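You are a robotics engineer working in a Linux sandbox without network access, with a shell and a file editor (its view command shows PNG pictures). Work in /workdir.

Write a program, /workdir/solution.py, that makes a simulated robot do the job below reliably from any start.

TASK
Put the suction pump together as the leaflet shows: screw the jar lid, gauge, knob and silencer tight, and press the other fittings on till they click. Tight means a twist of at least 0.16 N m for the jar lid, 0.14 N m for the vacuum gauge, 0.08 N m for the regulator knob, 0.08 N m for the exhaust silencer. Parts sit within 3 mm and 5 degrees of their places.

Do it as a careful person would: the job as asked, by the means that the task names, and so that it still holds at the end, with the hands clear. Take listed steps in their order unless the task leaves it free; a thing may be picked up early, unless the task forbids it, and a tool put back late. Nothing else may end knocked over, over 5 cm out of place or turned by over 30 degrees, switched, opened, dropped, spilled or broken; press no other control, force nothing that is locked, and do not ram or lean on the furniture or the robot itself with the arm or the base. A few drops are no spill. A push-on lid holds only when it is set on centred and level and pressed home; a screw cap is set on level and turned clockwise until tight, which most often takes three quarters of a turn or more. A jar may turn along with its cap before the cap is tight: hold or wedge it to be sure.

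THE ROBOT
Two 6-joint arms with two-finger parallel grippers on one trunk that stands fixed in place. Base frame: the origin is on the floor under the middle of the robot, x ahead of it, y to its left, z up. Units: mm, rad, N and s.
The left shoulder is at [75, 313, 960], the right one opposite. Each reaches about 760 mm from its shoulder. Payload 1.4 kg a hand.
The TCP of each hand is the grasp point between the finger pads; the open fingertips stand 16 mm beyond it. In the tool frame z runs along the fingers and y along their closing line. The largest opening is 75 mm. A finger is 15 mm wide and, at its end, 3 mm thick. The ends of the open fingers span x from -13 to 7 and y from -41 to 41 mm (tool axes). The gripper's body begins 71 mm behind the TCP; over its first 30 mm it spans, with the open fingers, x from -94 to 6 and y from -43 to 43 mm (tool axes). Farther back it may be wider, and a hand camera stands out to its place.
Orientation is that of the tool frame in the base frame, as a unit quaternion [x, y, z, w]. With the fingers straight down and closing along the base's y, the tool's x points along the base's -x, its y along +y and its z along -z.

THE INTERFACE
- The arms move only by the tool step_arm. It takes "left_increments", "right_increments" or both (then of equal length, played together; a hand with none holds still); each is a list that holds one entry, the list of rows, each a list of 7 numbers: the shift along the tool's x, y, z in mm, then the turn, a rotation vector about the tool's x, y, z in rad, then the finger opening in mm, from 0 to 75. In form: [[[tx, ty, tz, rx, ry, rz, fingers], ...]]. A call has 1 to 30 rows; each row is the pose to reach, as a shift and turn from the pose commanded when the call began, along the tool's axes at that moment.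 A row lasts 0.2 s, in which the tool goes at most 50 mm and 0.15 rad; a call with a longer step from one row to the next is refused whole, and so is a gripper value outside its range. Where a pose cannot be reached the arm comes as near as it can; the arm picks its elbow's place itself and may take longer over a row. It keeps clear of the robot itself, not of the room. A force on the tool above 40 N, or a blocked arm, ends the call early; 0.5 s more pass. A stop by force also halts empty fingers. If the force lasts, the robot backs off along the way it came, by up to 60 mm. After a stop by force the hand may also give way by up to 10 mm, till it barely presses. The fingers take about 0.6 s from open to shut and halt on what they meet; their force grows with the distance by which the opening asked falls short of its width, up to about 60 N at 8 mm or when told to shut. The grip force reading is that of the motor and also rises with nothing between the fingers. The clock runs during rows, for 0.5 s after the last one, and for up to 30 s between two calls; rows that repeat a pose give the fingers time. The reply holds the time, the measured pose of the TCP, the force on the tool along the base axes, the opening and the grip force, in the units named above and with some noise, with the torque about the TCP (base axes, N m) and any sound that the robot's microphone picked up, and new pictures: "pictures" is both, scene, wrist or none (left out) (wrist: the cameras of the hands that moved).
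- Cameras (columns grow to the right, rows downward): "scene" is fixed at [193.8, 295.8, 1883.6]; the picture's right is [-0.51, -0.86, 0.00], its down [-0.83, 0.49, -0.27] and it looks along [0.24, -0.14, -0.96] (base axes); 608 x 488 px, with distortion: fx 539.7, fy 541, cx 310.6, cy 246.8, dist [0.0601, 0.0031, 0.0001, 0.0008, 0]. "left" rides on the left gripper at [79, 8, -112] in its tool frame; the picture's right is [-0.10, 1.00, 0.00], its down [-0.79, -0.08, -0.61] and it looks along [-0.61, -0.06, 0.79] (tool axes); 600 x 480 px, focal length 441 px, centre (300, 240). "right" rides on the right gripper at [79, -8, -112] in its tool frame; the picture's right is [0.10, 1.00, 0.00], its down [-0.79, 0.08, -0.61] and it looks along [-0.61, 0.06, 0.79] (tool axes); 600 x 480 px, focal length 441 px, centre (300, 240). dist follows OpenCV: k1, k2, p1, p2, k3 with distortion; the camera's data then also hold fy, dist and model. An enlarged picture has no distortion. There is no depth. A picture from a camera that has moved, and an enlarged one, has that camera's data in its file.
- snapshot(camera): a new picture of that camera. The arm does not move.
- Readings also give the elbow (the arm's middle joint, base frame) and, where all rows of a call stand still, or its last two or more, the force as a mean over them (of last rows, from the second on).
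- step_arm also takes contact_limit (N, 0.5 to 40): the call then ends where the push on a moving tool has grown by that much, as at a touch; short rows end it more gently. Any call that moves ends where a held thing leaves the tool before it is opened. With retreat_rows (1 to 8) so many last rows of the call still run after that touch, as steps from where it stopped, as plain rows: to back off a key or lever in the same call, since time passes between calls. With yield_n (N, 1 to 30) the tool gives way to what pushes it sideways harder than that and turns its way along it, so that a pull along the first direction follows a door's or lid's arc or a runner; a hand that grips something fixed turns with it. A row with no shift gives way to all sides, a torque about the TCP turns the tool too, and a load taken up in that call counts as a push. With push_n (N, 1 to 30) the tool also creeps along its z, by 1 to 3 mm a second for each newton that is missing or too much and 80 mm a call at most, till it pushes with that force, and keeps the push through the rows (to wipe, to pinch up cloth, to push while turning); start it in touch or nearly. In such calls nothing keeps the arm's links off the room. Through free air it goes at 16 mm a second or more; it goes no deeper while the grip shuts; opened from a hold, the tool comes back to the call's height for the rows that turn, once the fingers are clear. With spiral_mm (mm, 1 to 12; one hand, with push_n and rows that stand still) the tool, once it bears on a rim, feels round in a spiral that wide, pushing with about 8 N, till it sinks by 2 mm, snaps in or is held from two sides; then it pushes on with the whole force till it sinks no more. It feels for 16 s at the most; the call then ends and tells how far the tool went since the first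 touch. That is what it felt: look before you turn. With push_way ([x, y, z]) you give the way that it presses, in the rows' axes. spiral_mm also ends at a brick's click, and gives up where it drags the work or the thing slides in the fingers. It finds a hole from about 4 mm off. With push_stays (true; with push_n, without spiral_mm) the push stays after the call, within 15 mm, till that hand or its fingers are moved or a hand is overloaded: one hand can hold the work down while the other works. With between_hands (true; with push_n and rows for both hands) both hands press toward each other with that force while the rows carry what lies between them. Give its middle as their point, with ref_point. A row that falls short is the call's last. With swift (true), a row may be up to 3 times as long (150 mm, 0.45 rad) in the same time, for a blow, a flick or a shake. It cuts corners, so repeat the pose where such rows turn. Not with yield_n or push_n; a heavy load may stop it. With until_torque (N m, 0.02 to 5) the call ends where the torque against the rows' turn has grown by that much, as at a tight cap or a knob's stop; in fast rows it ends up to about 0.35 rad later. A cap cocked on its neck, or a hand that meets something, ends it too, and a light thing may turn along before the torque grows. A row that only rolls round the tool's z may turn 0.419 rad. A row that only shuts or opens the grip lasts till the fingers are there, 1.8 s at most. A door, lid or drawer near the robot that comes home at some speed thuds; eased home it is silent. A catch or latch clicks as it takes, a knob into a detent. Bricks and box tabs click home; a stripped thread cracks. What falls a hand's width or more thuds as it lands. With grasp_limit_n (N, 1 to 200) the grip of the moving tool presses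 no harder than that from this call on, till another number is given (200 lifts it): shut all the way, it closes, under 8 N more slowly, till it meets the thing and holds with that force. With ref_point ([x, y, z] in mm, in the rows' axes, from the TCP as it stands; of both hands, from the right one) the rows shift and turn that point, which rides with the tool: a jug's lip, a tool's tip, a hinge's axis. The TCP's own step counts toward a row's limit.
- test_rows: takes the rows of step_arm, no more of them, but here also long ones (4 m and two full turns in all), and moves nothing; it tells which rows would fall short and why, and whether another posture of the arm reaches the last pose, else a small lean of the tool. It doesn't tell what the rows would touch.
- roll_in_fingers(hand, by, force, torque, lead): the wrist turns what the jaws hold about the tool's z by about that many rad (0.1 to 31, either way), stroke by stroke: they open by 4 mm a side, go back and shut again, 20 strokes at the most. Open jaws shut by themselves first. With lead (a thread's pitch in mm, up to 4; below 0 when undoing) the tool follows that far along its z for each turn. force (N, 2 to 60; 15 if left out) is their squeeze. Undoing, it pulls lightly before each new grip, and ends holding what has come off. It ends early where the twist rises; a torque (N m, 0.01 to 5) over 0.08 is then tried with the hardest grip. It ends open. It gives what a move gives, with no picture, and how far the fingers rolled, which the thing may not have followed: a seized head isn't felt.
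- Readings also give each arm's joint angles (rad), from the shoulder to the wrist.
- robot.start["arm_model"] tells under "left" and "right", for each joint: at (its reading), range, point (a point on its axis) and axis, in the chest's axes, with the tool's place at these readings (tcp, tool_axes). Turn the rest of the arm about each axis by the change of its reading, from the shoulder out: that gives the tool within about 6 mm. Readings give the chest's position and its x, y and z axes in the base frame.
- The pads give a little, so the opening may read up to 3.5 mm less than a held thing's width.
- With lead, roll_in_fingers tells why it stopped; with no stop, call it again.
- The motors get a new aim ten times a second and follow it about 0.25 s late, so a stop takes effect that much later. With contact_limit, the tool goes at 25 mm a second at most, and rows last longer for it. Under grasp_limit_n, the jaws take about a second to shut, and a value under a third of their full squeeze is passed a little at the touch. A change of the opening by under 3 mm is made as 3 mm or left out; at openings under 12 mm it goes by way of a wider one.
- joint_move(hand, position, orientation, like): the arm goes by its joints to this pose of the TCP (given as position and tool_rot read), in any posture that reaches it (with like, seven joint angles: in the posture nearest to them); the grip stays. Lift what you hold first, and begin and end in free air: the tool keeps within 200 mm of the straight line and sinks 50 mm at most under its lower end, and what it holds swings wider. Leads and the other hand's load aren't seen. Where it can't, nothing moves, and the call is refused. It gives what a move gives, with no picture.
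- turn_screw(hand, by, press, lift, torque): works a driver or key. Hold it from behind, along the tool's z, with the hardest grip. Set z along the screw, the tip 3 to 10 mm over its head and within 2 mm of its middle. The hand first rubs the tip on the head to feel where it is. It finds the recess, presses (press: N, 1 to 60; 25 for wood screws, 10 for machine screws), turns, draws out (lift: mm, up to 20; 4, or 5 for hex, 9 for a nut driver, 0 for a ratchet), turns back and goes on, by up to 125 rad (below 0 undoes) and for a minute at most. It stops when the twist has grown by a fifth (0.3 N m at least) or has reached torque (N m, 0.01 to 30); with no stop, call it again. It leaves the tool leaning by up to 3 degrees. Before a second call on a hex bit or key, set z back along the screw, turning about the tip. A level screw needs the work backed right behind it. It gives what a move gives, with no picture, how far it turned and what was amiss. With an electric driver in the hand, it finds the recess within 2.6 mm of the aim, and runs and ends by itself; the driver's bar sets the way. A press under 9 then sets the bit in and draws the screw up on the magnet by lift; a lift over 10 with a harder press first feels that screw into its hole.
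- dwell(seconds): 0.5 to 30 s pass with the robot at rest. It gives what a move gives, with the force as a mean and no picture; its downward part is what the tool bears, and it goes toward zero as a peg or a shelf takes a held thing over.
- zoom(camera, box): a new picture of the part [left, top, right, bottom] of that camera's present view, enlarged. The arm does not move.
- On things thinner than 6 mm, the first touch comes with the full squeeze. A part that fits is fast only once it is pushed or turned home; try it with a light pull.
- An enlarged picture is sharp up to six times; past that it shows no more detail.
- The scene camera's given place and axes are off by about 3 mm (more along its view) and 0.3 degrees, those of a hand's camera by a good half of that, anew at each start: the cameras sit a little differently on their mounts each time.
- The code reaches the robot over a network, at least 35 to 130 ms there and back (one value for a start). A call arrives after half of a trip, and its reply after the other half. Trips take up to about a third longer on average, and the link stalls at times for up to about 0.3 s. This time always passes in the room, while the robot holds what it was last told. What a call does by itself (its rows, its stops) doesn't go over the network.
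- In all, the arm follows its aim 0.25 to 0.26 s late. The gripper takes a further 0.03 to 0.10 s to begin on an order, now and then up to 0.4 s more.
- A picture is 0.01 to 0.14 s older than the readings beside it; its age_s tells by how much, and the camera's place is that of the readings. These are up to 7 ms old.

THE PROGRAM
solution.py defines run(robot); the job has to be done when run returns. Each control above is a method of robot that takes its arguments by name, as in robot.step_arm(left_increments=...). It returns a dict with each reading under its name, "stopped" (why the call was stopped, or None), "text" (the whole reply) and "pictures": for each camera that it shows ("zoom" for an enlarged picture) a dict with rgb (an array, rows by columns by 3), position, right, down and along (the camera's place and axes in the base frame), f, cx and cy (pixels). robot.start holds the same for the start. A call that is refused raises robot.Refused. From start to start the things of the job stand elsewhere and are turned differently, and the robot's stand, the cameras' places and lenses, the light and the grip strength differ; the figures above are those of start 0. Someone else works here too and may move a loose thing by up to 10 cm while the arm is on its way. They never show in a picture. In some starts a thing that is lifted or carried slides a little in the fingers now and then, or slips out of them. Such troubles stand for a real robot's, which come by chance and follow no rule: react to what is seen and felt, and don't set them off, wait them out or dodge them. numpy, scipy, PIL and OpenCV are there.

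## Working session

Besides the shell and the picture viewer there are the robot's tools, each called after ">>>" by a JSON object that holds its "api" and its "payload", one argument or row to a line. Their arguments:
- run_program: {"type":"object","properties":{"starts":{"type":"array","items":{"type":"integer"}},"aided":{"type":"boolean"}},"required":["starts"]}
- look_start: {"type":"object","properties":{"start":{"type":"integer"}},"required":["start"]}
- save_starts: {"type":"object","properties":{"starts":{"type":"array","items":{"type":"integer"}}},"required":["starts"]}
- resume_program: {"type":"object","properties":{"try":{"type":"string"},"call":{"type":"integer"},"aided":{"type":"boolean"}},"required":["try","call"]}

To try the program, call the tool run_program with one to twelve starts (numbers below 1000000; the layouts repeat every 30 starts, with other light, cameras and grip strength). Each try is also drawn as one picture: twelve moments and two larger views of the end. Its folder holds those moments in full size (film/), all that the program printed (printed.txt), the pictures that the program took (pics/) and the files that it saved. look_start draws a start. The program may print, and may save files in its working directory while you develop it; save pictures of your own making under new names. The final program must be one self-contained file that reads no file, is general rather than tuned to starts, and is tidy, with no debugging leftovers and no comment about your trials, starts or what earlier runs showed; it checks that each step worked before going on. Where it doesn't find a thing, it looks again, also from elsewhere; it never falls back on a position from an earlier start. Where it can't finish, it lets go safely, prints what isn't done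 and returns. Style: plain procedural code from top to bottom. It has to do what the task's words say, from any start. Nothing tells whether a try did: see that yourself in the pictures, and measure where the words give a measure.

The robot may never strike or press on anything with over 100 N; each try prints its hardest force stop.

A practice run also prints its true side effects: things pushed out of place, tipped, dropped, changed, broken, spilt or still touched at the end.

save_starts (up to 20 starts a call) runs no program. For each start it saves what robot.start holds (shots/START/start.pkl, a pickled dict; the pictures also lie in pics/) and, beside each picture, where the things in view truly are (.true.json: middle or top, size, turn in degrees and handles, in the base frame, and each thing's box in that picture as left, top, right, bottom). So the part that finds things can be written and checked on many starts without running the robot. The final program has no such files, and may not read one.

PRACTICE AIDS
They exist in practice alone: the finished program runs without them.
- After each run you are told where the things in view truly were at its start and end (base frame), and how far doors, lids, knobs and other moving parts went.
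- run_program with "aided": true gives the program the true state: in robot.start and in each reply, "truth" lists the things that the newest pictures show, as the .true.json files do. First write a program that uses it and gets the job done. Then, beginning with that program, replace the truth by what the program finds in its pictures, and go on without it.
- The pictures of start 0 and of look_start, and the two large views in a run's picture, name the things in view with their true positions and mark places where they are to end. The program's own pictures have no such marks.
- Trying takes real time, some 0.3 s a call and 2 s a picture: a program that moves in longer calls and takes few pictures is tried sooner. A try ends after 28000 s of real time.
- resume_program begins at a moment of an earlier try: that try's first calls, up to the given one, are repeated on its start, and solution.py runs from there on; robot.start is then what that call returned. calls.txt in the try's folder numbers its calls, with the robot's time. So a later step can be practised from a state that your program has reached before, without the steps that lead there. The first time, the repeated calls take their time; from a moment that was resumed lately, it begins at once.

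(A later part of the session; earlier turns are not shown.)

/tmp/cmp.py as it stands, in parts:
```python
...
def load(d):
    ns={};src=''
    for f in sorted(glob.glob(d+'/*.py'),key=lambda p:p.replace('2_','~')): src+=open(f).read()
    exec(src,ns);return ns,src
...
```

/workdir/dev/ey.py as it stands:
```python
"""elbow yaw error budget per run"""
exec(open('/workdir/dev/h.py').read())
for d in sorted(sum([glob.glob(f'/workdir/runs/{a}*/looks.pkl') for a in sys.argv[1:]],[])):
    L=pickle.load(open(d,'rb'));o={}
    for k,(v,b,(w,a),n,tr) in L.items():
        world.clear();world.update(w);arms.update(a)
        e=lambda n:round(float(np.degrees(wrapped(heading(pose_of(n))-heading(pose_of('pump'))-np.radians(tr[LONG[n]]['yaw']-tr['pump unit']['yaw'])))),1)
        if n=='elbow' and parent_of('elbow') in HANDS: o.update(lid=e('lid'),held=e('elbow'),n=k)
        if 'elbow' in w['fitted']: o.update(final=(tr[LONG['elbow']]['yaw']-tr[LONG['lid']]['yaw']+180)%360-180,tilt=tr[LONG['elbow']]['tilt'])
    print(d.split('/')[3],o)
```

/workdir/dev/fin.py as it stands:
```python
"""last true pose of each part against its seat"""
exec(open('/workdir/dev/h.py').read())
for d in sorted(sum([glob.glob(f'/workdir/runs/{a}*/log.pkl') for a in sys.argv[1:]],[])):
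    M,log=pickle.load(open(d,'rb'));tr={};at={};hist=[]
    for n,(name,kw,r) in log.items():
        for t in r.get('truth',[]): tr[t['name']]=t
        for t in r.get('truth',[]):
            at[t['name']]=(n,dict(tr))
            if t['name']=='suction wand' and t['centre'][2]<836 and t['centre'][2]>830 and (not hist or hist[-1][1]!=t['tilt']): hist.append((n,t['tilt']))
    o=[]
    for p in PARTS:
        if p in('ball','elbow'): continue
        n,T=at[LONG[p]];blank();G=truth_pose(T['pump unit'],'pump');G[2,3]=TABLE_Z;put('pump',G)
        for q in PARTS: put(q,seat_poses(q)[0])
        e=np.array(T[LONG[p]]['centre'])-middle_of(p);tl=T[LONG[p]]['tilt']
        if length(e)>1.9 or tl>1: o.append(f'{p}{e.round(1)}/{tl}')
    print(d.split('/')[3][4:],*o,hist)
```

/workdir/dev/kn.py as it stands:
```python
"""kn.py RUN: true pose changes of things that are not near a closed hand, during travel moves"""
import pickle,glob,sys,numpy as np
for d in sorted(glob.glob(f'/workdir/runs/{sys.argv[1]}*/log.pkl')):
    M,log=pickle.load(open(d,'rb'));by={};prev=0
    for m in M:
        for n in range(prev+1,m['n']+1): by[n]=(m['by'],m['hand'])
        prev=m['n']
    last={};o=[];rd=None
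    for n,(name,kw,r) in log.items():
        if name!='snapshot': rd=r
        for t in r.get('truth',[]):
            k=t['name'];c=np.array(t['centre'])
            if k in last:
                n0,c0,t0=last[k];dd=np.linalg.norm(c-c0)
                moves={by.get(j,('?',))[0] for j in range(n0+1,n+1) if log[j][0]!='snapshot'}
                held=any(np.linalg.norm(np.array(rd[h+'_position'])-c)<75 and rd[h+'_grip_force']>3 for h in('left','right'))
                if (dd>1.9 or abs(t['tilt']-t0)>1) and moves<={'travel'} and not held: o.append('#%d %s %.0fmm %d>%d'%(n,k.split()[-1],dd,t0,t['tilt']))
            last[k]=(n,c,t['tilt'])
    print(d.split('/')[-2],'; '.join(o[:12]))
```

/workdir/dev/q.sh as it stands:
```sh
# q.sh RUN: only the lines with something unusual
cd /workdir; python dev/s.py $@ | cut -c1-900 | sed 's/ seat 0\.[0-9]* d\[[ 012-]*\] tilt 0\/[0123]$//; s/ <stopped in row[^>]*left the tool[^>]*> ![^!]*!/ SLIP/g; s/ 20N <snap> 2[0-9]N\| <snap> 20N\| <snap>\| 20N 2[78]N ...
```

>>> {"api": "run_program", "payload": {
  "starts": [210,211,212,213,214,217,218,219,229,234],
  "aided": true
}}

```text
start 210: the program ran to its end; ended at 1317 s after 641 calls; force stops 0; side effects: none; picture: runs/059_start210/film.png
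truly, at the start (base frame, mm): pump unit middle [487.0, 197.0, 799.0], turned 84.0 degrees; collection jar middle [541.0, 573.0, 794.0], turned -91.0 degrees; float cage middle [619.0, 381.0, 764.0], turned 95.0 degrees; float ball middle [444.0, 409.0, 753.0], turned -91.0 degrees; jar gasket middle [445.0, 494.0, 756.0], turned -91.0 degrees; wand holster middle [625.0, 528.0, 783.0], turned -80.0 degrees; jar lid middle [441.0, 574.0, 764.0], turned -91.0 degrees; patient elbow middle [348.0, 435.0, 757.0], turned -91.0 degrees; bacteria filter middle [440.0, -27.0, 768.0], turned -91.0 degrees; link pipe middle [335.0, -83.0, 768.0], turned -90.0 degrees; vacuum gauge middle [431.0, -126.0, 759.0], turned -71.0 degrees; regulator knob middle [408.0, -216.0, 758.0], turned 30.0 degrees; exhaust silencer middle [373.0, -70.0, 756.0], turned -84.0 degrees; carrying handle middle [570.0, -99.0, 775.0], turned 161.0 degrees; jar tray middle [450.0, 494.0, 752.0], turned -91.0 degrees; fittings tray middle [435.0, -112.0, 762.0], turned -91.0 degrees
truly, at the end (base frame, mm): pump unit middle [432.0, 193.0, 799.0], turned 83.0 degrees; collection jar middle [422.0, 106.0, 810.0], turned -96.0 degrees; wand holster middle [366.0, 88.0, 802.0], turned -104.0 degrees; suction wand middle [365.0, 87.0, 833.0], turned -51.0 degrees; jar lid middle [422.0, 106.0, 870.0], turned 37.0 degrees; patient elbow middle [438.0, 85.0, 889.0], turned 38.0 degrees; bacteria filter middle [431.0, 188.0, 867.0], turned -69.0 degrees; link pipe middle [426.0, 147.0, 900.0], turned 83.0 degrees; vacuum gauge middle [485.0, 290.0, 858.0], turned -33.0 degrees; regulator knob middle [486.0, 225.0, 857.0], turned 48.0 degrees; exhaust silencer middle [421.0, 303.0, 863.0], turned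 -19.0 degrees; carrying handle middle [378.0, 245.0, 877.0], turned -97.0 degrees; jar tray middle [450.0, 494.0, 752.0], turned -91.0 degrees

start 211: the program ran to its end; ended at 1545 s after 718 calls; force stops 0; side effects: none; picture: runs/059_start211/film.png
truly, at the start (base frame, mm): pump unit middle [488.0, 46.0, 799.0], turned 144.0 degrees; collection jar middle [596.0, 397.0, 794.0], turned -113.0 degrees; float cage middle [581.0, 309.0, 768.0], turned 79.0 degrees; float ball middle [498.0, 265.0, 753.0], turned -90.0 degrees; jar gasket middle [498.0, 350.0, 756.0], turned -90.0 degrees; wand holster middle [687.0, 375.0, 783.0], turned 67.0 degrees; suction wand middle [615.0, -339.0, 813.0], turned -84.0 degrees; jar lid middle [493.0, 430.0, 764.0], turned -90.0 degrees; patient elbow middle [402.0, 290.0, 757.0], turned -90.0 degrees; bacteria filter middle [465.0, -260.0, 767.0], turned 140.0 degrees; link pipe middle [404.0, -248.0, 768.0], turned -84.0 degrees; vacuum gauge middle [554.0, -253.0, 759.0], turned 28.0 degrees; regulator knob middle [538.0, -370.0, 758.0], turned 169.0 degrees; exhaust silencer middle [453.0, -324.0, 756.0], turned 158.0 degrees; carrying handle middle [639.0, -173.0, 775.0], turned -7.0 degrees; jar tray middle [503.0, 350.0, 752.0], turned -90.0 degrees
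truly, at the end (base frame, mm): pump unit middle [488.0, 46.0, 799.0], turned 144.0 degrees; collection jar middle [559.0, -5.0, 810.0], turned -126.0 degrees; wand holster middle [547.0, -63.0, 802.0], turned 61.0 degrees; suction wand middle [547.0, -64.0, 833.0], turned -44.0 degrees; jar lid middle [559.0, -5.0, 870.0], turned 22.0 degrees; patient elbow middle [569.0, -29.0, 889.0], turned 20.0 degrees; bacteria filter middle [492.0, 43.0, 867.0], turned -135.0 degrees; link pipe middle [525.0, 19.0, 900.0], turned 144.0 degrees; vacuum gauge middle [431.0, 140.0, 858.0], turned 74.0 degrees; regulator knob middle [487.0, 109.0, 857.0], turned -135.0 degrees; exhaust silencer middle [387.0, 91.0, 863.0], turned 42.0 degrees; carrying handle middle [416.0, 24.0, 877.0], turned -36.0 degrees; jar tray middle [502.0, 349.0, 752.0], turned -90.0 degrees

start 212: the program ran to its end; ended at 1338 s after 636 calls; force stops 0; side effects: none; picture: runs/059_start212/film.png
truly, at the start (base frame, mm): pump unit middle [493.0, -3.0, 799.0], turned -87.0 degrees; collection jar middle [477.0, 376.0, 794.0], turned -99.0 degrees; float cage middle [591.0, 189.0, 764.0], turned 2.0 degrees; float ball middle [393.0, 211.0, 753.0], turned -89.0 degrees; jar gasket middle [391.0, 296.0, 756.0], turned -89.0 degrees; wand holster middle [572.0, 285.0, 783.0], turned 10.0 degrees; suction wand middle [486.0, -383.0, 813.0], turned -92.0 degrees; jar lid middle [384.0, 376.0, 764.0], turned -89.0 degrees; patient elbow middle [296.0, 234.0, 757.0], turned -89.0 degrees; bacteria filter middle [509.0, -324.0, 763.0], turned 48.0 degrees; link pipe middle [302.0, -277.0, 752.0], turned 170.0 degrees; vacuum gauge middle [394.0, -295.0, 759.0], turned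 -92.0 degrees; regulator knob middle [434.0, -369.0, 758.0], turned 99.0 degrees; exhaust silencer middle [379.0, -237.0, 757.0], turned 94.0 degrees; carrying handle middle [453.0, -278.0, 752.0], turned -86.0 degrees; fittings tray middle [389.0, -295.0, 762.0], turned -92.0 degrees
truly, at the end (base frame, mm): pump unit middle [493.0, -3.0, 799.0], turned -87.0 degrees; collection jar middle [489.0, 85.0, 810.0], turned -87.0 degrees; jar lid middle [489.0, 85.0, 870.0], turned 4.0 degrees; regulator knob middle [445.0, -44.0, 857.0], turned 150.0 degrees; carrying handle middle [556.0, -45.0, 877.0], turned 93.0 degrees; jar tray middle [394.0, 297.0, 752.0], turned -89.0 degrees; fittings tray middle [387.0, -295.0, 762.0], turned -92.0 degrees

start 213: the program ran to its end; ended at 1915 s after 915 calls; force stops 0; side effects: none; picture: runs/059_start213/film.png
truly, at the start (base frame, mm): pump unit middle [513.0, 153.0, 799.0], turned -150.0 degrees; collection jar middle [520.0, 437.0, 794.0], turned -99.0 degrees; float cage middle [641.0, 378.0, 764.0], turned 146.0 degrees; jar gasket middle [436.0, 444.0, 756.0], turned -87.0 degrees; wand holster middle [624.0, 527.0, 783.0], turned 62.0 degrees; suction wand middle [584.0, -230.0, 813.0], turned -87.0 degrees; jar lid middle [426.0, 524.0, 764.0], turned -87.0 degrees; patient elbow middle [343.0, 379.0, 757.0], turned -87.0 degrees; bacteria filter middle [576.0, -104.0, 767.0], turned -139.0 degrees; link pipe middle [390.0, -260.0, 752.0], turned 2.0 degrees; vacuum gauge middle [483.0, -135.0, 759.0], turned -123.0 degrees; regulator knob middle [348.0, -207.0, 758.0], turned 94.0 degrees; exhaust silencer middle [419.0, -73.0, 756.0], turned 55.0 degrees; carrying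 handle middle [507.0, -228.0, 752.0], turned 166.0 degrees; fittings tray middle [479.0, -150.0, 762.0], turned -87.0 degrees; jar tray middle [441.0, 445.0, 752.0], turned -87.0 degrees
truly, at the end (base frame, mm): pump unit middle [477.0, 154.0, 799.0], turned -146.0 degrees; wand holster middle [600.0, 171.0, 802.0], turned 34.0 degrees; bacteria filter middle [481.0, 157.0, 867.0], turned -57.0 degrees; link pipe middle [515.0, 179.0, 900.0], turned -147.0 degrees; vacuum gauge middle [368.0, 132.0, 858.0], turned -89.0 degrees; regulator knob middle [417.0, 174.0, 857.0], turned 143.0 degrees; exhaust silencer middle [400.0, 74.0, 863.0], turned 169.0 degrees; carrying handle middle [473.0, 79.0, 877.0], turned 34.0 degrees; jar tray middle [440.0, 444.0, 752.0], turned -87.0 degrees

start 214: the program ran to its end; ended at 1435 s after 698 calls; force stops 0; side effects: none; picture: runs/059_start214/film.png
truly, at the start (base frame, mm): pump unit middle [524.0, -1.0, 799.0], turned -12.0 degrees; collection jar middle [594.0, 403.0, 794.0], turned -99.0 degrees; float ball middle [474.0, 255.0, 753.0], turned -99.0 degrees; jar gasket middle [488.0, 339.0, 756.0], turned -99.0 degrees; wand holster middle [595.0, 296.0, 786.0], turned -11.0 degrees; suction wand middle [553.0, -385.0, 813.0], turned -90.0 degrees; jar lid middle [496.0, 419.0, 764.0], turned -99.0 degrees; patient elbow middle [383.0, 296.0, 757.0], turned -99.0 degrees; bacteria filter middle [458.0, -215.0, 768.0], turned -90.0 degrees; link pipe middle [355.0, -230.0, 752.0], turned -31.0 degrees; vacuum gauge middle [495.0, -306.0, 759.0], turned 158.0 degrees; regulator knob middle [333.0, -390.0, 758.0], turned 81.0 degrees; exhaust silencer middle [414.0, -408.0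, 757.0], turned 84.0 degrees; carrying handle middle [577.0, -336.0, 766.0], turned -67.0 degrees; fittings tray middle [453.0, -300.0, 762.0], turned -90.0 degrees; jar tray middle [493.0, 338.0, 752.0], turned -99.0 degrees
truly, at the end (base frame, mm): pump unit middle [524.0, -1.0, 799.0], turned -12.0 degrees; collection jar middle [438.0, 18.0, 810.0], turned -102.0 degrees; float cage middle [437.0, 18.0, 848.0], turned 147.0 degrees; wand holster middle [426.0, 75.0, 802.0], turned -83.0 degrees; suction wand middle [427.0, 76.0, 833.0], turned -44.0 degrees; jar lid middle [438.0, 18.0, 870.0], turned 18.0 degrees; patient elbow middle [446.0, -7.0, 889.0], turned 20.0 degrees; bacteria filter middle [519.0, 0.0, 867.0], turned -28.0 degrees; link pipe middle [479.0, 9.0, 900.0], turned -12.0 degrees; vacuum gauge middle [615.0, -64.0, 858.0], turned 175.0 degrees; regulator knob middle [551.0, -58.0, 857.0], turned 155.0 degrees; exhaust silencer middle [635.0, 0.0, 863.0], turned -27.0 degrees; carrying handle middle [581.0, 48.0, 877.0], turned 168.0 degrees; fittings tray middle [453.0, -296.0, 762.0], turned -90.0 degrees; jar tray middle [492.0, 337.0, 752.0], turned -99.0 degrees

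start 217: the program ran to its end; ended at 1235 s after 594 calls; force stops 0; side effects: none; picture: runs/059_start217/film.png
truly, at the start (base frame, mm): pump unit middle [382.0, 15.0, 799.0], turned 172.0 degrees; collection jar middle [479.0, 422.0, 794.0], turned -65.0 degrees; float cage middle [568.0, 438.0, 764.0], turned -167.0 degrees; float ball middle [407.0, 254.0, 753.0], turned -88.0 degrees; jar gasket middle [403.0, 338.0, 756.0], turned -88.0 degrees; wand holster middle [534.0, 323.0, 786.0], turned 34.0 degrees; suction wand middle [509.0, -342.0, 813.0], turned -92.0 degrees; jar lid middle [395.0, 418.0, 764.0], turned -88.0 degrees; patient elbow middle [309.0, 274.0, 757.0], turned -88.0 degrees; bacteria filter middle [451.0, -156.0, 767.0], turned -139.0 degrees; link pipe middle [263.0, -246.0, 766.0], turned -60.0 degrees; vacuum gauge middle [441.0, -311.0, 759.0], turned -92.0 degrees; regulator knob middle [330.0, -326.0, 758.0], turned -52.0 degrees; exhaust silencer middle [368.0, -188.0, 757.0], turned 16.0 degrees; carrying handle middle [545.0, -185.0, 775.0], turned 35.0 degrees; fittings tray middle [412.0, -254.0, 762.0], turned -92.0 degrees
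truly, at the end (base frame, mm): pump unit middle [382.0, 15.0, 799.0], turned 173.0 degrees; collection jar middle [468.0, 3.0, 810.0], turned -98.0 degrees; suction wand middle [485.0, -54.0, 833.0], turned -10.0 degrees; jar lid middle [468.0, 3.0, 870.0], turned 35.0 degrees; link pipe middle [427.0, 8.0, 901.0], turned 172.0 degrees; vacuum gauge middle [286.0, 69.0, 858.0], turned -99.0 degrees; regulator knob middle [350.0, 69.0, 857.0], turned -5.0 degrees; exhaust silencer middle [271.0, 5.0, 863.0], turned -130.0 degrees; carrying handle middle [329.0, -39.0, 877.0], turned -7.0 degrees; jar tray middle [407.0, 339.0, 752.0], turned -88.0 degrees; fittings tray middle [412.0, -253.0, 762.0], turned -92.0 degrees

start 218: the program ran to its end; ended at 1201 s after 573 calls; force stops 1, the hardest at 40 N; side effects: none; picture: runs/059_start218/film.png
truly, at the start (base frame, mm): pump unit middle [404.0, 151.0, 799.0], turned 36.0 degrees; collection jar middle [421.0, 553.0, 794.0], turned -93.0 degrees; float cage middle [445.0, 405.0, 768.0], turned 74.0 degrees; float ball middle [316.0, 393.0, 753.0], turned -93.0 degrees; jar gasket middle [321.0, 478.0, 756.0], turned -93.0 degrees; wand holster middle [530.0, 361.0, 783.0], turned -147.0 degrees; suction wand middle [457.0, -238.0, 813.0], turned -90.0 degrees; jar lid middle [321.0, 558.0, 764.0], turned -93.0 degrees; patient elbow middle [222.0, 424.0, 757.0], turned -93.0 degrees; bacteria filter middle [310.0, -78.0, 767.0], turned 84.0 degrees; link pipe middle [368.0, -270.0, 766.0], turned 59.0 degrees; vacuum gauge middle [412.0, -62.0, 759.0], turned 12.0 degrees; regulator knob middle [417.0, -172.0, 758.0], turned -34.0 degrees; exhaust silencer middle [276.0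, -161.0, 756.0], turned 12.0 degrees; carrying handle middle [502.0, -126.0, 775.0], turned -45.0 degrees; fittings tray middle [357.0, -153.0, 762.0], turned -90.0 degrees
truly, at the end (base frame, mm): pump unit middle [404.0, 151.0, 799.0], turned 37.0 degrees; collection jar middle [333.0, 99.0, 810.0], turned -143.0 degrees; wand holster middle [282.0, 128.0, 802.0], turned 175.0 degrees; suction wand middle [283.0, 128.0, 833.0], turned -39.0 degrees; jar lid middle [333.0, 99.0, 870.0], turned 5.0 degrees; patient elbow middle [335.0, 73.0, 889.0], turned 4.0 degrees; bacteria filter middle [400.0, 148.0, 867.0], turned 123.0 degrees; link pipe middle [367.0, 124.0, 900.0], turned 36.0 degrees; vacuum gauge middle [511.0, 178.0, 858.0], turned 49.0 degrees; regulator knob middle [464.0, 134.0, 857.0], turned 5.0 degrees; exhaust silencer middle [476.0, 235.0, 863.0], turned 86.0 degrees; carrying handle middle [404.0, 226.0, 877.0], turned 37.0 degrees; jar tray middle [326.0, 477.0, 752.0], turned -93.0 degrees

start 219: the program ran to its end; ended at 1616 s after 814 calls; force stops 0; side effects: none; picture: runs/059_start219/film.png
truly, at the start (base frame, mm): pump unit middle [585.0, 19.0, 799.0], turned 161.0 degrees; collection jar middle [584.0, 443.0, 794.0], turned -86.0 degrees; float cage middle [571.0, 350.0, 768.0], turned 134.0 degrees; float ball middle [500.0, 272.0, 753.0], turned -86.0 degrees; jar gasket middle [495.0, 356.0, 756.0], turned -86.0 degrees; wand holster middle [722.0, 303.0, 783.0], turned 153.0 degrees; suction wand middle [603.0, -335.0, 813.0], turned -90.0 degrees; jar lid middle [484.0, 436.0, 764.0], turned -86.0 degrees; patient elbow middle [403.0, 290.0, 757.0], turned -86.0 degrees; bacteria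 filter middle [465.0, -191.0, 767.0], turned 3.0 degrees; link pipe middle [400.0, -359.0, 766.0], turned -119.0 degrees; vacuum gauge middle [551.0, -262.0, 759.0], turned -167.0 degrees; regulator knob middle [367.0, -251.0, 758.0], turned -85.0 degrees; exhaust silencer middle [531.0, -167.0, 756.0], turned -167.0 degrees; carrying handle middle [541.0, -361.0, 775.0], turned 105.0 degrees; jar tray middle [500.0, 357.0, 752.0], turned -86.0 degrees
truly, at the end (base frame, mm): pump unit middle [472.0, 40.0, 799.0], turned 173.0 degrees; collection jar middle [559.0, 30.0, 810.0], turned -98.0 degrees; float cage middle [559.0, 30.0, 848.0], turned 109.0 degrees; wand holster middle [576.0, -27.0, 802.0], turned 173.0 degrees; suction wand middle [577.0, -27.0, 833.0], turned -68.0 degrees; jar lid middle [559.0, 30.0, 870.0], turned 54.0 degrees; patient elbow middle [581.0, 15.0, 889.0], turned 58.0 degrees; bacteria filter middle [477.0, 40.0, 867.0], turned -19.0 degrees; link pipe middle [518.0, 35.0, 900.0], turned 173.0 degrees; vacuum gauge middle [376.0, 95.0, 858.0], turned -159.0 degrees; regulator knob middle [441.0, 95.0, 857.0], turned -47.0 degrees; exhaust silencer middle [362.0, 30.0, 863.0], turned 28.0 degrees; carrying handle middle [420.0, -14.0, 877.0], turned 173.0 degrees; jar tray middle [498.0, 355.0, 752.0], turned -86.0 degrees

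start 229: the program ran to its end; ended at 1498 s after 735 calls; force stops 0; side effects: none; picture: runs/059_start229/film.png
truly, at the start (base frame, mm): pump unit middle [445.0, 160.0, 799.0], turned -83.0 degrees; collection jar middle [486.0, 523.0, 794.0], turned 106.0 degrees; float cage middle [602.0, 365.0, 764.0], turned 37.0 degrees; float ball middle [384.0, 365.0, 753.0], turned -90.0 degrees; jar gasket middle [383.0, 450.0, 756.0], turned -90.0 degrees; wand holster middle [589.0, 489.0, 783.0], turned 105.0 degrees; suction wand middle [480.0, -253.0, 813.0], turned -97.0 degrees; jar lid middle [378.0, 530.0, 764.0], turned -90.0 degrees; patient elbow middle [287.0, 390.0, 757.0], turned -90.0 degrees; bacteria filter middle [445.0, -66.0, 767.0], turned -6.0 degrees; link pipe middle [302.0, -132.0, 752.0], turned 123.0 degrees; vacuum gauge middle [283.0, -231.0, 759.0], turned 162.0 degrees; regulator knob middle [382.0, -267.0, 758.0], turned -157.0 degrees; exhaust silencer middle [490.0, -215.0, 756.0], turned 43.0 degrees; carrying handle middle [496.0, -124.0, 777.0], turned -97.0 degrees; jar tray middle [388.0, 450.0, 752.0], turned -90.0 degrees
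truly, at the end (base frame, mm): pump unit middle [444.0, 160.0, 799.0], turned -83.0 degrees; collection jar middle [434.0, 247.0, 810.0], turned 97.0 degrees; wand holster middle [485.0, 278.0, 802.0], turned 7.0 degrees; suction wand middle [484.0, 278.0, 833.0], turned -75.0 degrees; jar lid middle [434.0, 247.0, 870.0], turned 50.0 degrees; patient elbow middle [454.0, 230.0, 889.0], turned 49.0 degrees; bacteria filter middle [444.0, 165.0, 867.0], turned 15.0 degrees; link pipe middle [439.0, 206.0, 900.0], turned -83.0 degrees; vacuum gauge middle [415.0, 54.0, 858.0], turned 139.0 degrees; regulator knob middle [399.0, 116.0, 857.0], turned -106.0 degrees; exhaust silencer middle [481.0, 55.0, 863.0], turned 129.0 degrees; carrying handle middle [509.0, 122.0, 877.0], turned -83.0 degrees; jar tray middle [388.0, 449.0, 752.0], turned -90.0 degrees

start 234: the program ran to its end; ended at 1330 s after 643 calls; force stops 0; side effects: none; picture: runs/059_start234/film.png
truly, at the start (base frame, mm): pump unit middle [457.0, 150.0, 799.0], turned 89.0 degrees; collection jar middle [534.0, 518.0, 794.0], turned -89.0 degrees; float cage middle [628.0, 361.0, 764.0], turned -39.0 degrees; float ball middle [443.0, 350.0, 753.0], turned -89.0 degrees; jar gasket middle [441.0, 435.0, 756.0], turned -89.0 degrees; wand holster middle [624.0, 568.0, 783.0], turned -126.0 degrees; suction wand middle [533.0, -251.0, 813.0], turned -94.0 degrees; jar lid middle [434.0, 515.0, 764.0], turned -89.0 degrees; patient elbow middle [346.0, 373.0, 757.0], turned -89.0 degrees; bacteria filter middle [399.0, -62.0, 767.0], turned 32.0 degrees; link pipe middle [349.0, -135.0, 752.0], turned -24.0 degrees; vacuum gauge middle [461.0, -226.0, 759.0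], turned 156.0 degrees; regulator knob middle [533.0, -187.0, 758.0], turned -128.0 degrees; exhaust silencer middle [309.0, -239.0, 757.0], turned -88.0 degrees; carrying handle middle [584.0, -100.0, 775.0], turned -53.0 degrees; jar tray middle [446.0, 436.0, 752.0], turned -89.0 degrees
truly, at the end (base frame, mm): pump unit middle [457.0, 151.0, 799.0], turned 89.0 degrees; collection jar middle [455.0, 63.0, 810.0], turned -91.0 degrees; float cage middle [455.0, 63.0, 848.0], turned -80.0 degrees; wand holster middle [401.0, 40.0, 802.0], turned -160.0 degrees; suction wand middle [400.0, 40.0, 833.0], turned -52.0 degrees; jar lid middle [455.0, 63.0, 870.0], turned 27.0 degrees; patient elbow middle [467.0, 40.0, 889.0], turned 28.0 degrees; bacteria filter middle [457.0, 146.0, 867.0], turned 61.0 degrees; link pipe middle [456.0, 104.0, 900.0], turned 89.0 degrees; vacuum gauge middle [501.0, 252.0, 858.0], turned -160.0 degrees; regulator knob middle [508.0, 188.0, 857.0], turned -72.0 degrees; exhaust silencer middle [435.0, 259.0, 863.0], turned -158.0 degrees; carrying handle middle [398.0, 197.0, 877.0], turned -92.0 degrees; jar tray middle [445.0, 435.0, 752.0], turned -89.0 degrees
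```

```bash
cd /workdir && export OMP_NUM_THREADS=1 OPENBLAS_NUM_THREADS=1; bash dev/q.sh 059 | cut -c1-220; python dev/fin.py 059 | cut -c1-200; python dev/ey.py 059| cut -c1-200; python dev/kn.py 059 | cut -c1-300
```

```text
## 059_start210 172 #88 survey [] [] <towed left 0 [439. 189. 802.] [432.0, 193.0, 799.0]>
845s #396 gauge: l0/30 L#402 in3 st:l/10/180 T223 T724 T727
1101s #529 pipe: r2/-33(hand over) R#540 L#554 in9 20N 25N 30N <snap stopped in row 4 (left hand): the arm was blocke>
The pump is assembled.
1316 #641 end; real 1784 in calls 1373
## 059_start211 181 #88 survey [] []
858s #397 gauge: r0/30 SLIP SEARCH#406 {True 4 d[ 0 0 -1] tilt 1/0 [552, -253, 759] 0} r0/30 R#422 in0 st:l/0/180 T725 T730
1013s #464 elbow: l0/-11(set down) L#474 l0/48 L#489 in10 seat 0.79 d[ 0 -1 0] tilt 0/0 <swivel -2.7 [19.0, 22.0]> st:l/48/15
1243s #580 pipe: l1/40(hand over twice) L#588 !something is in the hand's way! L#596 R#607 L#618 R#633 L#643 in4
The pump is assembled.
1545 #718 end; real 2006 in calls 1576
## 059_start212 171 #88 survey [] []
309s #168 lid: l0/10 L#175 in13 st:l/10/180 T588 T594
776s #371 gauge: r0/10 !the gauge doesn't show where it was! {True 4 d[ 0 -2 -1] tilt 1/0 [340, -375, 759] 0} r0/10 R#390 in2 st:r/10/180 T719 T721
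The pump is assembled.
1338 #636 end; real 1753 in calls 1311
## 059_start213 176 #89 survey [] [] <towed left 2 [486. 165. 802.] [494.0, 173.0, 799.0]> <towed right 2 [472. 146. 802.] [477.0, 154.0, 799.0]>
317s #155 cage: l0/30 SLIP SEARCH#167 {False 4 [625, 372, 764] 0} {False 8 [625, 372, 764] 0} {False 36 [625, 372, 764] 0} {False 40 [625, 372, 764] 0} SEARCH#251 {True 4 d[ 0 -3 -1] tilt 0/0 [625, 372, 764] 0} l0/30 L#2
614s #303 gasket: l0/20 L#310 in6 20N 28N seat 0.62 NO d[ 1 -1 -5] tilt 0/14 seat 0.60 NO d[ 1 -1 -5] tilt 0/14 !it isn't on its seat! SEARCH#341 {True 4 d[ 1 -1 -5] tilt 0/14 [549, 204, 870] 14} 20N 28N seat 0.60 NO d[-
726s #371 lid: l0/20 !the lid doesn't show where it was! {True 4 d[ 1 -1 0] tilt 2/0 [356, 491, 764] 0} l0/20 L#388 in4 st:l/30/120 T546 T548
1444s #680 holster: l3/40(set down) L#688 l1/30 L#702 in4 19N seat 0.00 NO d[0 0 0] tilt 0/0
1601s #764 wand: r0/75 R#774 in4 seat 0.60 NO d[1 0 0] tilt 0/4 !it isn't on its seat! SEARCH#797 {True 4 d[1 0 0] tilt 4/4 [599, 172, 833] 4} r0/75 !the way is out of the right arm's reach! !the way is out of the right 
The pump is assembled.
1915 #915 end; real 2259 in calls 1748
## 059_start214 182 #88 survey [] [('handle', [1.0, 1.0, -3.0, -7.0, -1.0])]
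466s #237 silencer: r3/90(hand over) R#249 L#259 in3 st:l/48/60 T693 T695
1165s #570 holster: l0/30 L#577 in-1 seat 0.60 NO d[0 0 0] tilt 0/0
The pump is assembled.
1435 #698 end; real 1900 in calls 1514
## 059_start217 177 #88 survey [] []
1076s #507 pipe: l2/40(hand over) <left hand out of reach, approached as far as the arm can: ro> !the left arm didn't get where it was sent! l2/30(hand over) L#519 R#529 in6
The pump is assembled.
1235 #594 end; real 1651 in calls 1268
## 059_start218 177 #88 survey [] []
177s #88 jar: l0/10 SLIP SEARCH#96 {True 4 d[-2 -1 2] tilt 1/0 [420, 552, 794] 0} l0/10 L#112 in1
983s #450 filter: l0/10 L#458 in9 20N <snap stopped in row 4 (left hand): the force on the t>
The pump is assembled.
1201 #573 end; real 1528 in calls 1145
## 059_start219 173 #88 survey [] [] SLIP <towed left 2 [535.  33. 802.] [556.0, 28.0, 799.0]> <towed left 2 [506.  37. 802.] [523.0, 31.0, 799.0]> <towed left 2 [475.  37. 802.] [492.0, 32.0, 799.0]> <towed left 2 [446.
490s #258 cage: l0/30 L#265 in-2 seat 0.53 NO d[0 0 0] tilt 0/0
737s #396 silencer: r4/-150(hand over) SLIP SEARCH#406 {True 4 d[ 1 -1 -2] tilt 91/90 [568, -157, 757] 90} r3/-90(hand over) R#425 L#435 in2 st:l/0/180 T722 T728
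1254s #612 elbow: r5/63(hand over) R#620 L#631 in8 seat 0.67 d[2 0 0] tilt 0/2 <swivel 4.5 [61.0, 55.0]> st:l/40/30
1418s #703 holster: l0/55 L#712 in-1 in-2
The pump is assembled.
1616 #814 end; real 1996 in calls 1566
## 059_start229 173 #88 survey [] []
410s #216 silencer: l3/90(hand over) l3/90(hand over) !it has shifted! l3/90(hand over) l3/90(hand over) !it has shifted! l3/90(hand over) l3/90(hand over) !the silencer doesn't show where it was! {True 4 d[-1 0 0] tilt 
1249s #596 handle: r2/55(hand over) R#608 L#617 in3 38N in5 38N in6 38N in5 38N in5 38N !it doesn't go in! L#696 R#707 L#719 in4
The pump is assembled.
1498 #735 end; real 2023 in calls 1621
## 059_start234 174 #88 survey [] []
1152s #562 handle: r7/-11(hand over thrice) R#570 L#582 !the fingers closed to 20 mm, which isn't its width! L#600 R#611 L#623 in6
The pump is assembled.
1330 #643 end; real 1762 in calls 1335
start210 [(591, 0)]
start211 wand[ 0.3 -0.6 -0.3]/2 [(683, 2)]
start212 [(580, 0)]
start213 [(784, 1), (786, 4), (824, 0), (827, 1), (828, 5), (865, 1), (866, 0), (867, 1), (868, 0)]
start214 [(651, 0)]
start217 pipe[-0.3 -1.4  1.6]/1 wand[-1.4 -1.8 -0.3]/2 [(563, 2)]
start218 [(537, 0)]
start219 wand[ 0.6  0.2 -0.3]/2 [(779, 0), (781, 2)]
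start229 [(584, 0)]
start234 [(550, 0)]
059_start210 {'lid': 0.1, 'held': -1.1, 'n': 459, 'final': 1.0, 'tilt': 0}
059_start211 {'lid': -1.8, 'held': 1.9, 'n': 493, 'final': -2.0, 'tilt': 0}
059_start212 {'lid': -0.2, 'held': 0.7, 'n': 442, 'final': -1.0, 'tilt': 0}
059_start213 {'lid': 0.8, 'held': -0.4, 'n': 640, 'final': 0.0, 'tilt': 0}
059_start214 {'lid': 0.5, 'held': -0.5, 'n': 526, 'final': 2.0, 'tilt': 1}
059_start217 {'lid': -0.2, 'held': -2.0, 'n': 440, 'final': 2.0, 'tilt': 0}
059_start218 {'lid': -0.8, 'held': 1.2, 'n': 432, 'final': -1.0, 'tilt': 0}
059_start219 {'lid': 1.3, 'held': -2.8, 'n': 636, 'final': 4.0, 'tilt': 1}
059_start229 {'lid': -1.2, 'held': -0.1, 'n': 468, 'final': -1.0, 'tilt': 0}
059_start234 {'lid': 0.4, 'held': -0.6, 'n': 438, 'final': 1.0, 'tilt': 0}
059_start210 
059_start211 
059_start212 #226 gauge 97mm 0>0
059_start213 #372 lid 77mm 0>0
059_start214 
059_start217 
059_start218 
059_start219 
059_start229 
059_start234 
```

```bash
cd /workdir && sed -n '/#764 == wand/,/== handle None/p' runs/059_start213/o.txt | grep -v "trim\| look " | cut -c1-150; echo; sed -n '/#617 took/,/== handle pump/p' runs/059_start229/o.txt | grep -v "bear \(7\|14\|25\|34\)" | cut -c1-130 | head -40
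```

```text
1601 #764 == wand None
1601 #764 grasp right 0 75 1 None
1618 #773 took 13.8 0.78/183 d[-2 -2  3] tilt 0/0
1621 #774 lifted 43 45
1621 #774 == wand right
1638 #784 lead_in True [-0.5 -1.4  4.2] F [ 1. -0.  2.]
1642 #787 == wand holster
   seat wand 0.60 NO d[1 0 0] tilt 0/4
wand: it isn't on its seat
1664 #797 == wand MISSING
1684 #806 found True 4 d[1 0 0] tilt 4/4 [599.0, 172.0, 833.0] 4
1684 #806 == wand None
1684 #806 grasp right 0 75 7 None
1705 #815 took 13.8 0.83/120 d[1 0 0] tilt 4/4
wand: the way is out of the right arm's reach
backing off: the way is out of the right arm's reach
1705 #815 == wand right
1720 #823 lead_in True [ 0.6 -2.3  3.1] F [ 0. -1.  1.]
1728 #829 == wand holster
   seat wand 0.60 NO d[0 1 0] tilt 0/5
wand: it isn't on its seat
1749 #838 == wand MISSING
1768 #846 found True 4 d[0 1 0] tilt 5/5 [600.0, 171.0, 833.0] 5
1768 #846 == wand None
1768 #846 grasp right 0 75 6 None
1788 #854 took 14.0 0.83/120 d[0 0 0] tilt 5/5
1791 #855 lifted 93 45
1791 #855 == wand right
1804 #864 lead_in True [ 1.4 -1.8  5.3] F [ 0. -1.  1.]
1810 #868 == wand holster
   seat wand 0.65  d[0 0 0] tilt 0/0
1832 #877 == handle None
```

```bash
cd /workdir && sed -n '/#596 == handle/,/== handle pump/p' runs/059_start229/o.txt | grep -v "bear \(7\|14\|25\|34\)" | cut -c1-130 | sed -n '1,32p;62,90p'; cat > /tmp/t.py <<'E'
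import pickle
M,L=pickle.load(open('/workdir/runs/059_start229/log.pkl','rb'))
for n in range(620,636):
    name,kw,r=L[n];tr={t['name']:t for t in r.get('truth',[])}
    g=tr.get('carrying handle');p=tr.get('pump unit')
    print(n,name,r.get('left_wrist_force'),g and (g['centre'],g['tilt'],g['yaw']),p and (p['centre'],p['yaw']))
E
python /tmp/t.py
```

```text
1249 #596 == handle None
1249 #596 grasp right 2 55 23 hand over
1261 #600 look r pump 0.54/165 d[ 2  1 -1] tilt 3/2 e6
1264 #601 trim [-0.7 -0.4 -0.2] -> [-0.7 -0.4 -0.2] 0.4deg 0
1270 #606 trim [-1.5 -2.1  0.7] -> [-0.3 -0.6 -0.1] 0.9deg 3
1272 #607 took 17.6 0.52/182 d[ 1  4 -1] tilt 2/2
1274 #608 lifted 43 45
1274 #608 == handle right
1279 #610 look r pump 0.62/288 held 0.22/250 d[-1  3 -8] tilt 65/66 e1
1288 #613 look l pump 0.62/72 d[-3  4 -8] tilt 65/66 e2
1292 #614 trim [ 0.6 -1.   0.9] -> [ 0.6 -1.   0.9] 0.2deg 0
1294 #615 took 17.3 0.14/252 d[20  0 -8] tilt 62/66
1297 #617 == handle left
1306 #620 look l pump 0.48/79 held 0.46/170 d[ -2  13 -13] tilt 1/4 e5
1309 #622 look l pump 0.51/61 held 0.41/193 d[ -2  10 -12] tilt 1/4 e8
1314 #626 trim [1.3 2.7 4.8] -> [ 0.8 -0.1  0.5] 1.1deg 4
1316 #627 lead_in True [-1.6  0.4  2.7] F [1. 0. 2.]
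1322 #631 bear 20 [-3.8  2.6 -1.4] 1.3deg F [ 1.  0. 18.]
1324 #633 bear 30 [-7.7  3.4 -9.6] 2.3deg F [ 0. -1. 26.]
1327 #635 bear 38 [ -7.9   4.3 -11.6] 2.6deg F [-1.  0. 35.]
1329 #636 bear 0 [-2.3 -0.5  1.8] 0.5deg F [-1.  1.  4.]
1331 #638 look l pump 0.50/74 held 0.43/200 d[ -1   7 -12] tilt 0/4 e7
1334 #640 trim [1.3 3.9 3.8] -> [0.  0.7 3.6] 0.5deg 2
1336 #641 lead_in True [-1.4  0.   4.9] F [4. 0. 1.]
1341 #645 bear 20 [-4.4  2.  -1.3] 1.4deg F [ 1.  0. 19.]
1344 #647 bear 30 [-7.5  3.9 -8.7] 2.3deg F [ 2.  1. 27.]
1347 #649 bear 38 [ -8.3   4.5 -11.2] 2.7deg F [-2.  1. 34.]
1349 #650 bear 0 [-1.9 -0.6  2.3] 0.5deg F [-2.  1.  3.]
1351 #652 look l pump 0.53/78 held 0.47/189 d[ -2   6 -11] tilt 0/4 e5
1354 #654 trim [ 1.8 -0.7  0.7] -> [ 0.3 -0.  -0.7] 0.2deg 2
1356 #655 lead_in True [-0.1 -1.4  5.7] F [ 1. -0.  0.]
1361 #659 bear 20 [-3.1  1.4  0.3] 1.0deg F [ 0.  1. 19.]
1464 #719 == handle left
1476 #722 look l pump 0.81/37 held 0.25/187 d[ 0 -1 -1] tilt 1/3 e5
1479 #724 look l pump 0.59/65 held 0.24/159 d[ 0 -1  0] tilt 2/2 e5
1481 #725 trim [ 1.3 -3.1  1.9] -> [ 0.3  0.5 -4.9] 0.3deg 1
1483 #726 lead_in True [ 0.1 -0.3  4.5] F [ 4. -1. -1.]
1488 #730 TEXT heard: snap
1488 #730 bear 20 [-0.6  0.9 -3.7] 0.7deg F [ 1. -1. 17.]
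1489 #731 bear 0 [ 0.3 -0.6 -0.5] 0.4deg F [-3. -0.  0.]
1493 #733 == handle pump
620 snapshot None ([510.0, 104.0, 927.0], 4, -83.0) ([444.0, 160.0, 799.0], -83.0)
621 step_arm [1.6, 0.1, 1.4] ([510.0, 110.0, 904.0], 4, -83.0) ([444.0, 160.0, 799.0], -83.0)
622 snapshot None ([510.0, 110.0, 904.0], 4, -83.0) ([444.0, 160.0, 799.0], -83.0)
623 step_arm [1.1, 0.3, -1.1] ([511.0, 111.0, 903.0], 4, -83.0) ([444.0, 160.0, 799.0], -83.0)
624 step_arm [2.3, -0.2, -1.1] ([510.0, 112.0, 903.0], 4, -84.0) ([444.0, 160.0, 799.0], -83.0)
625 step_arm [2.0, -0.2, -1.0] ([511.0, 112.0, 908.0], 5, -84.0) ([444.0, 160.0, 799.0], -83.0)
626 step_arm [-2.0, 0.3, -0.6] ([510.0, 112.0, 907.0], 4, -84.0) ([444.0, 160.0, 799.0], -83.0)
627 step_arm [0.9, 0.3, 2.3] ([509.0, 112.0, 892.0], 4, -84.0) ([444.0, 160.0, 799.0], -83.0)
628 step_arm [-0.4, 0.6, 1.5] ([509.0, 112.0, 892.0], 4, -84.0) ([444.0, 160.0, 799.0], -83.0)
629 step_arm [0.7, -1.5, 5.6] ([509.0, 112.0, 892.0], 4, -84.0) ([444.0, 160.0, 799.0], -83.0)
630 step_arm [0.0, -1.1, 11.8] ([509.0, 112.0, 892.0], 4, -84.0) ([444.0, 160.0, 799.0], -83.0)
631 step_arm [1.1, 0.4, 17.7] ([509.0, 112.0, 892.0], 5, -84.0) ([444.0, 160.0, 799.0], -83.0)
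632 step_arm [-1.3, 0.1, 21.6] ([509.0, 112.0, 892.0], 5, -84.0) ([444.0, 160.0, 799.0], -83.0)
633 step_arm [0.1, -0.8, 25.5] ([509.0, 112.0, 892.0], 4, -84.0) ([444.0, 160.0, 799.0], -83.0)
634 step_arm [-2.5, -0.3, 30.6] ([509.0, 112.0, 892.0], 4, -84.0) ([444.0, 160.0, 799.0], -83.0)
635 step_arm [-0.9, 0.4, 34.8] ([509.0, 112.0, 892.0], 4, -84.0) ([444.0, 160.0, 799.0], -83.0)
```

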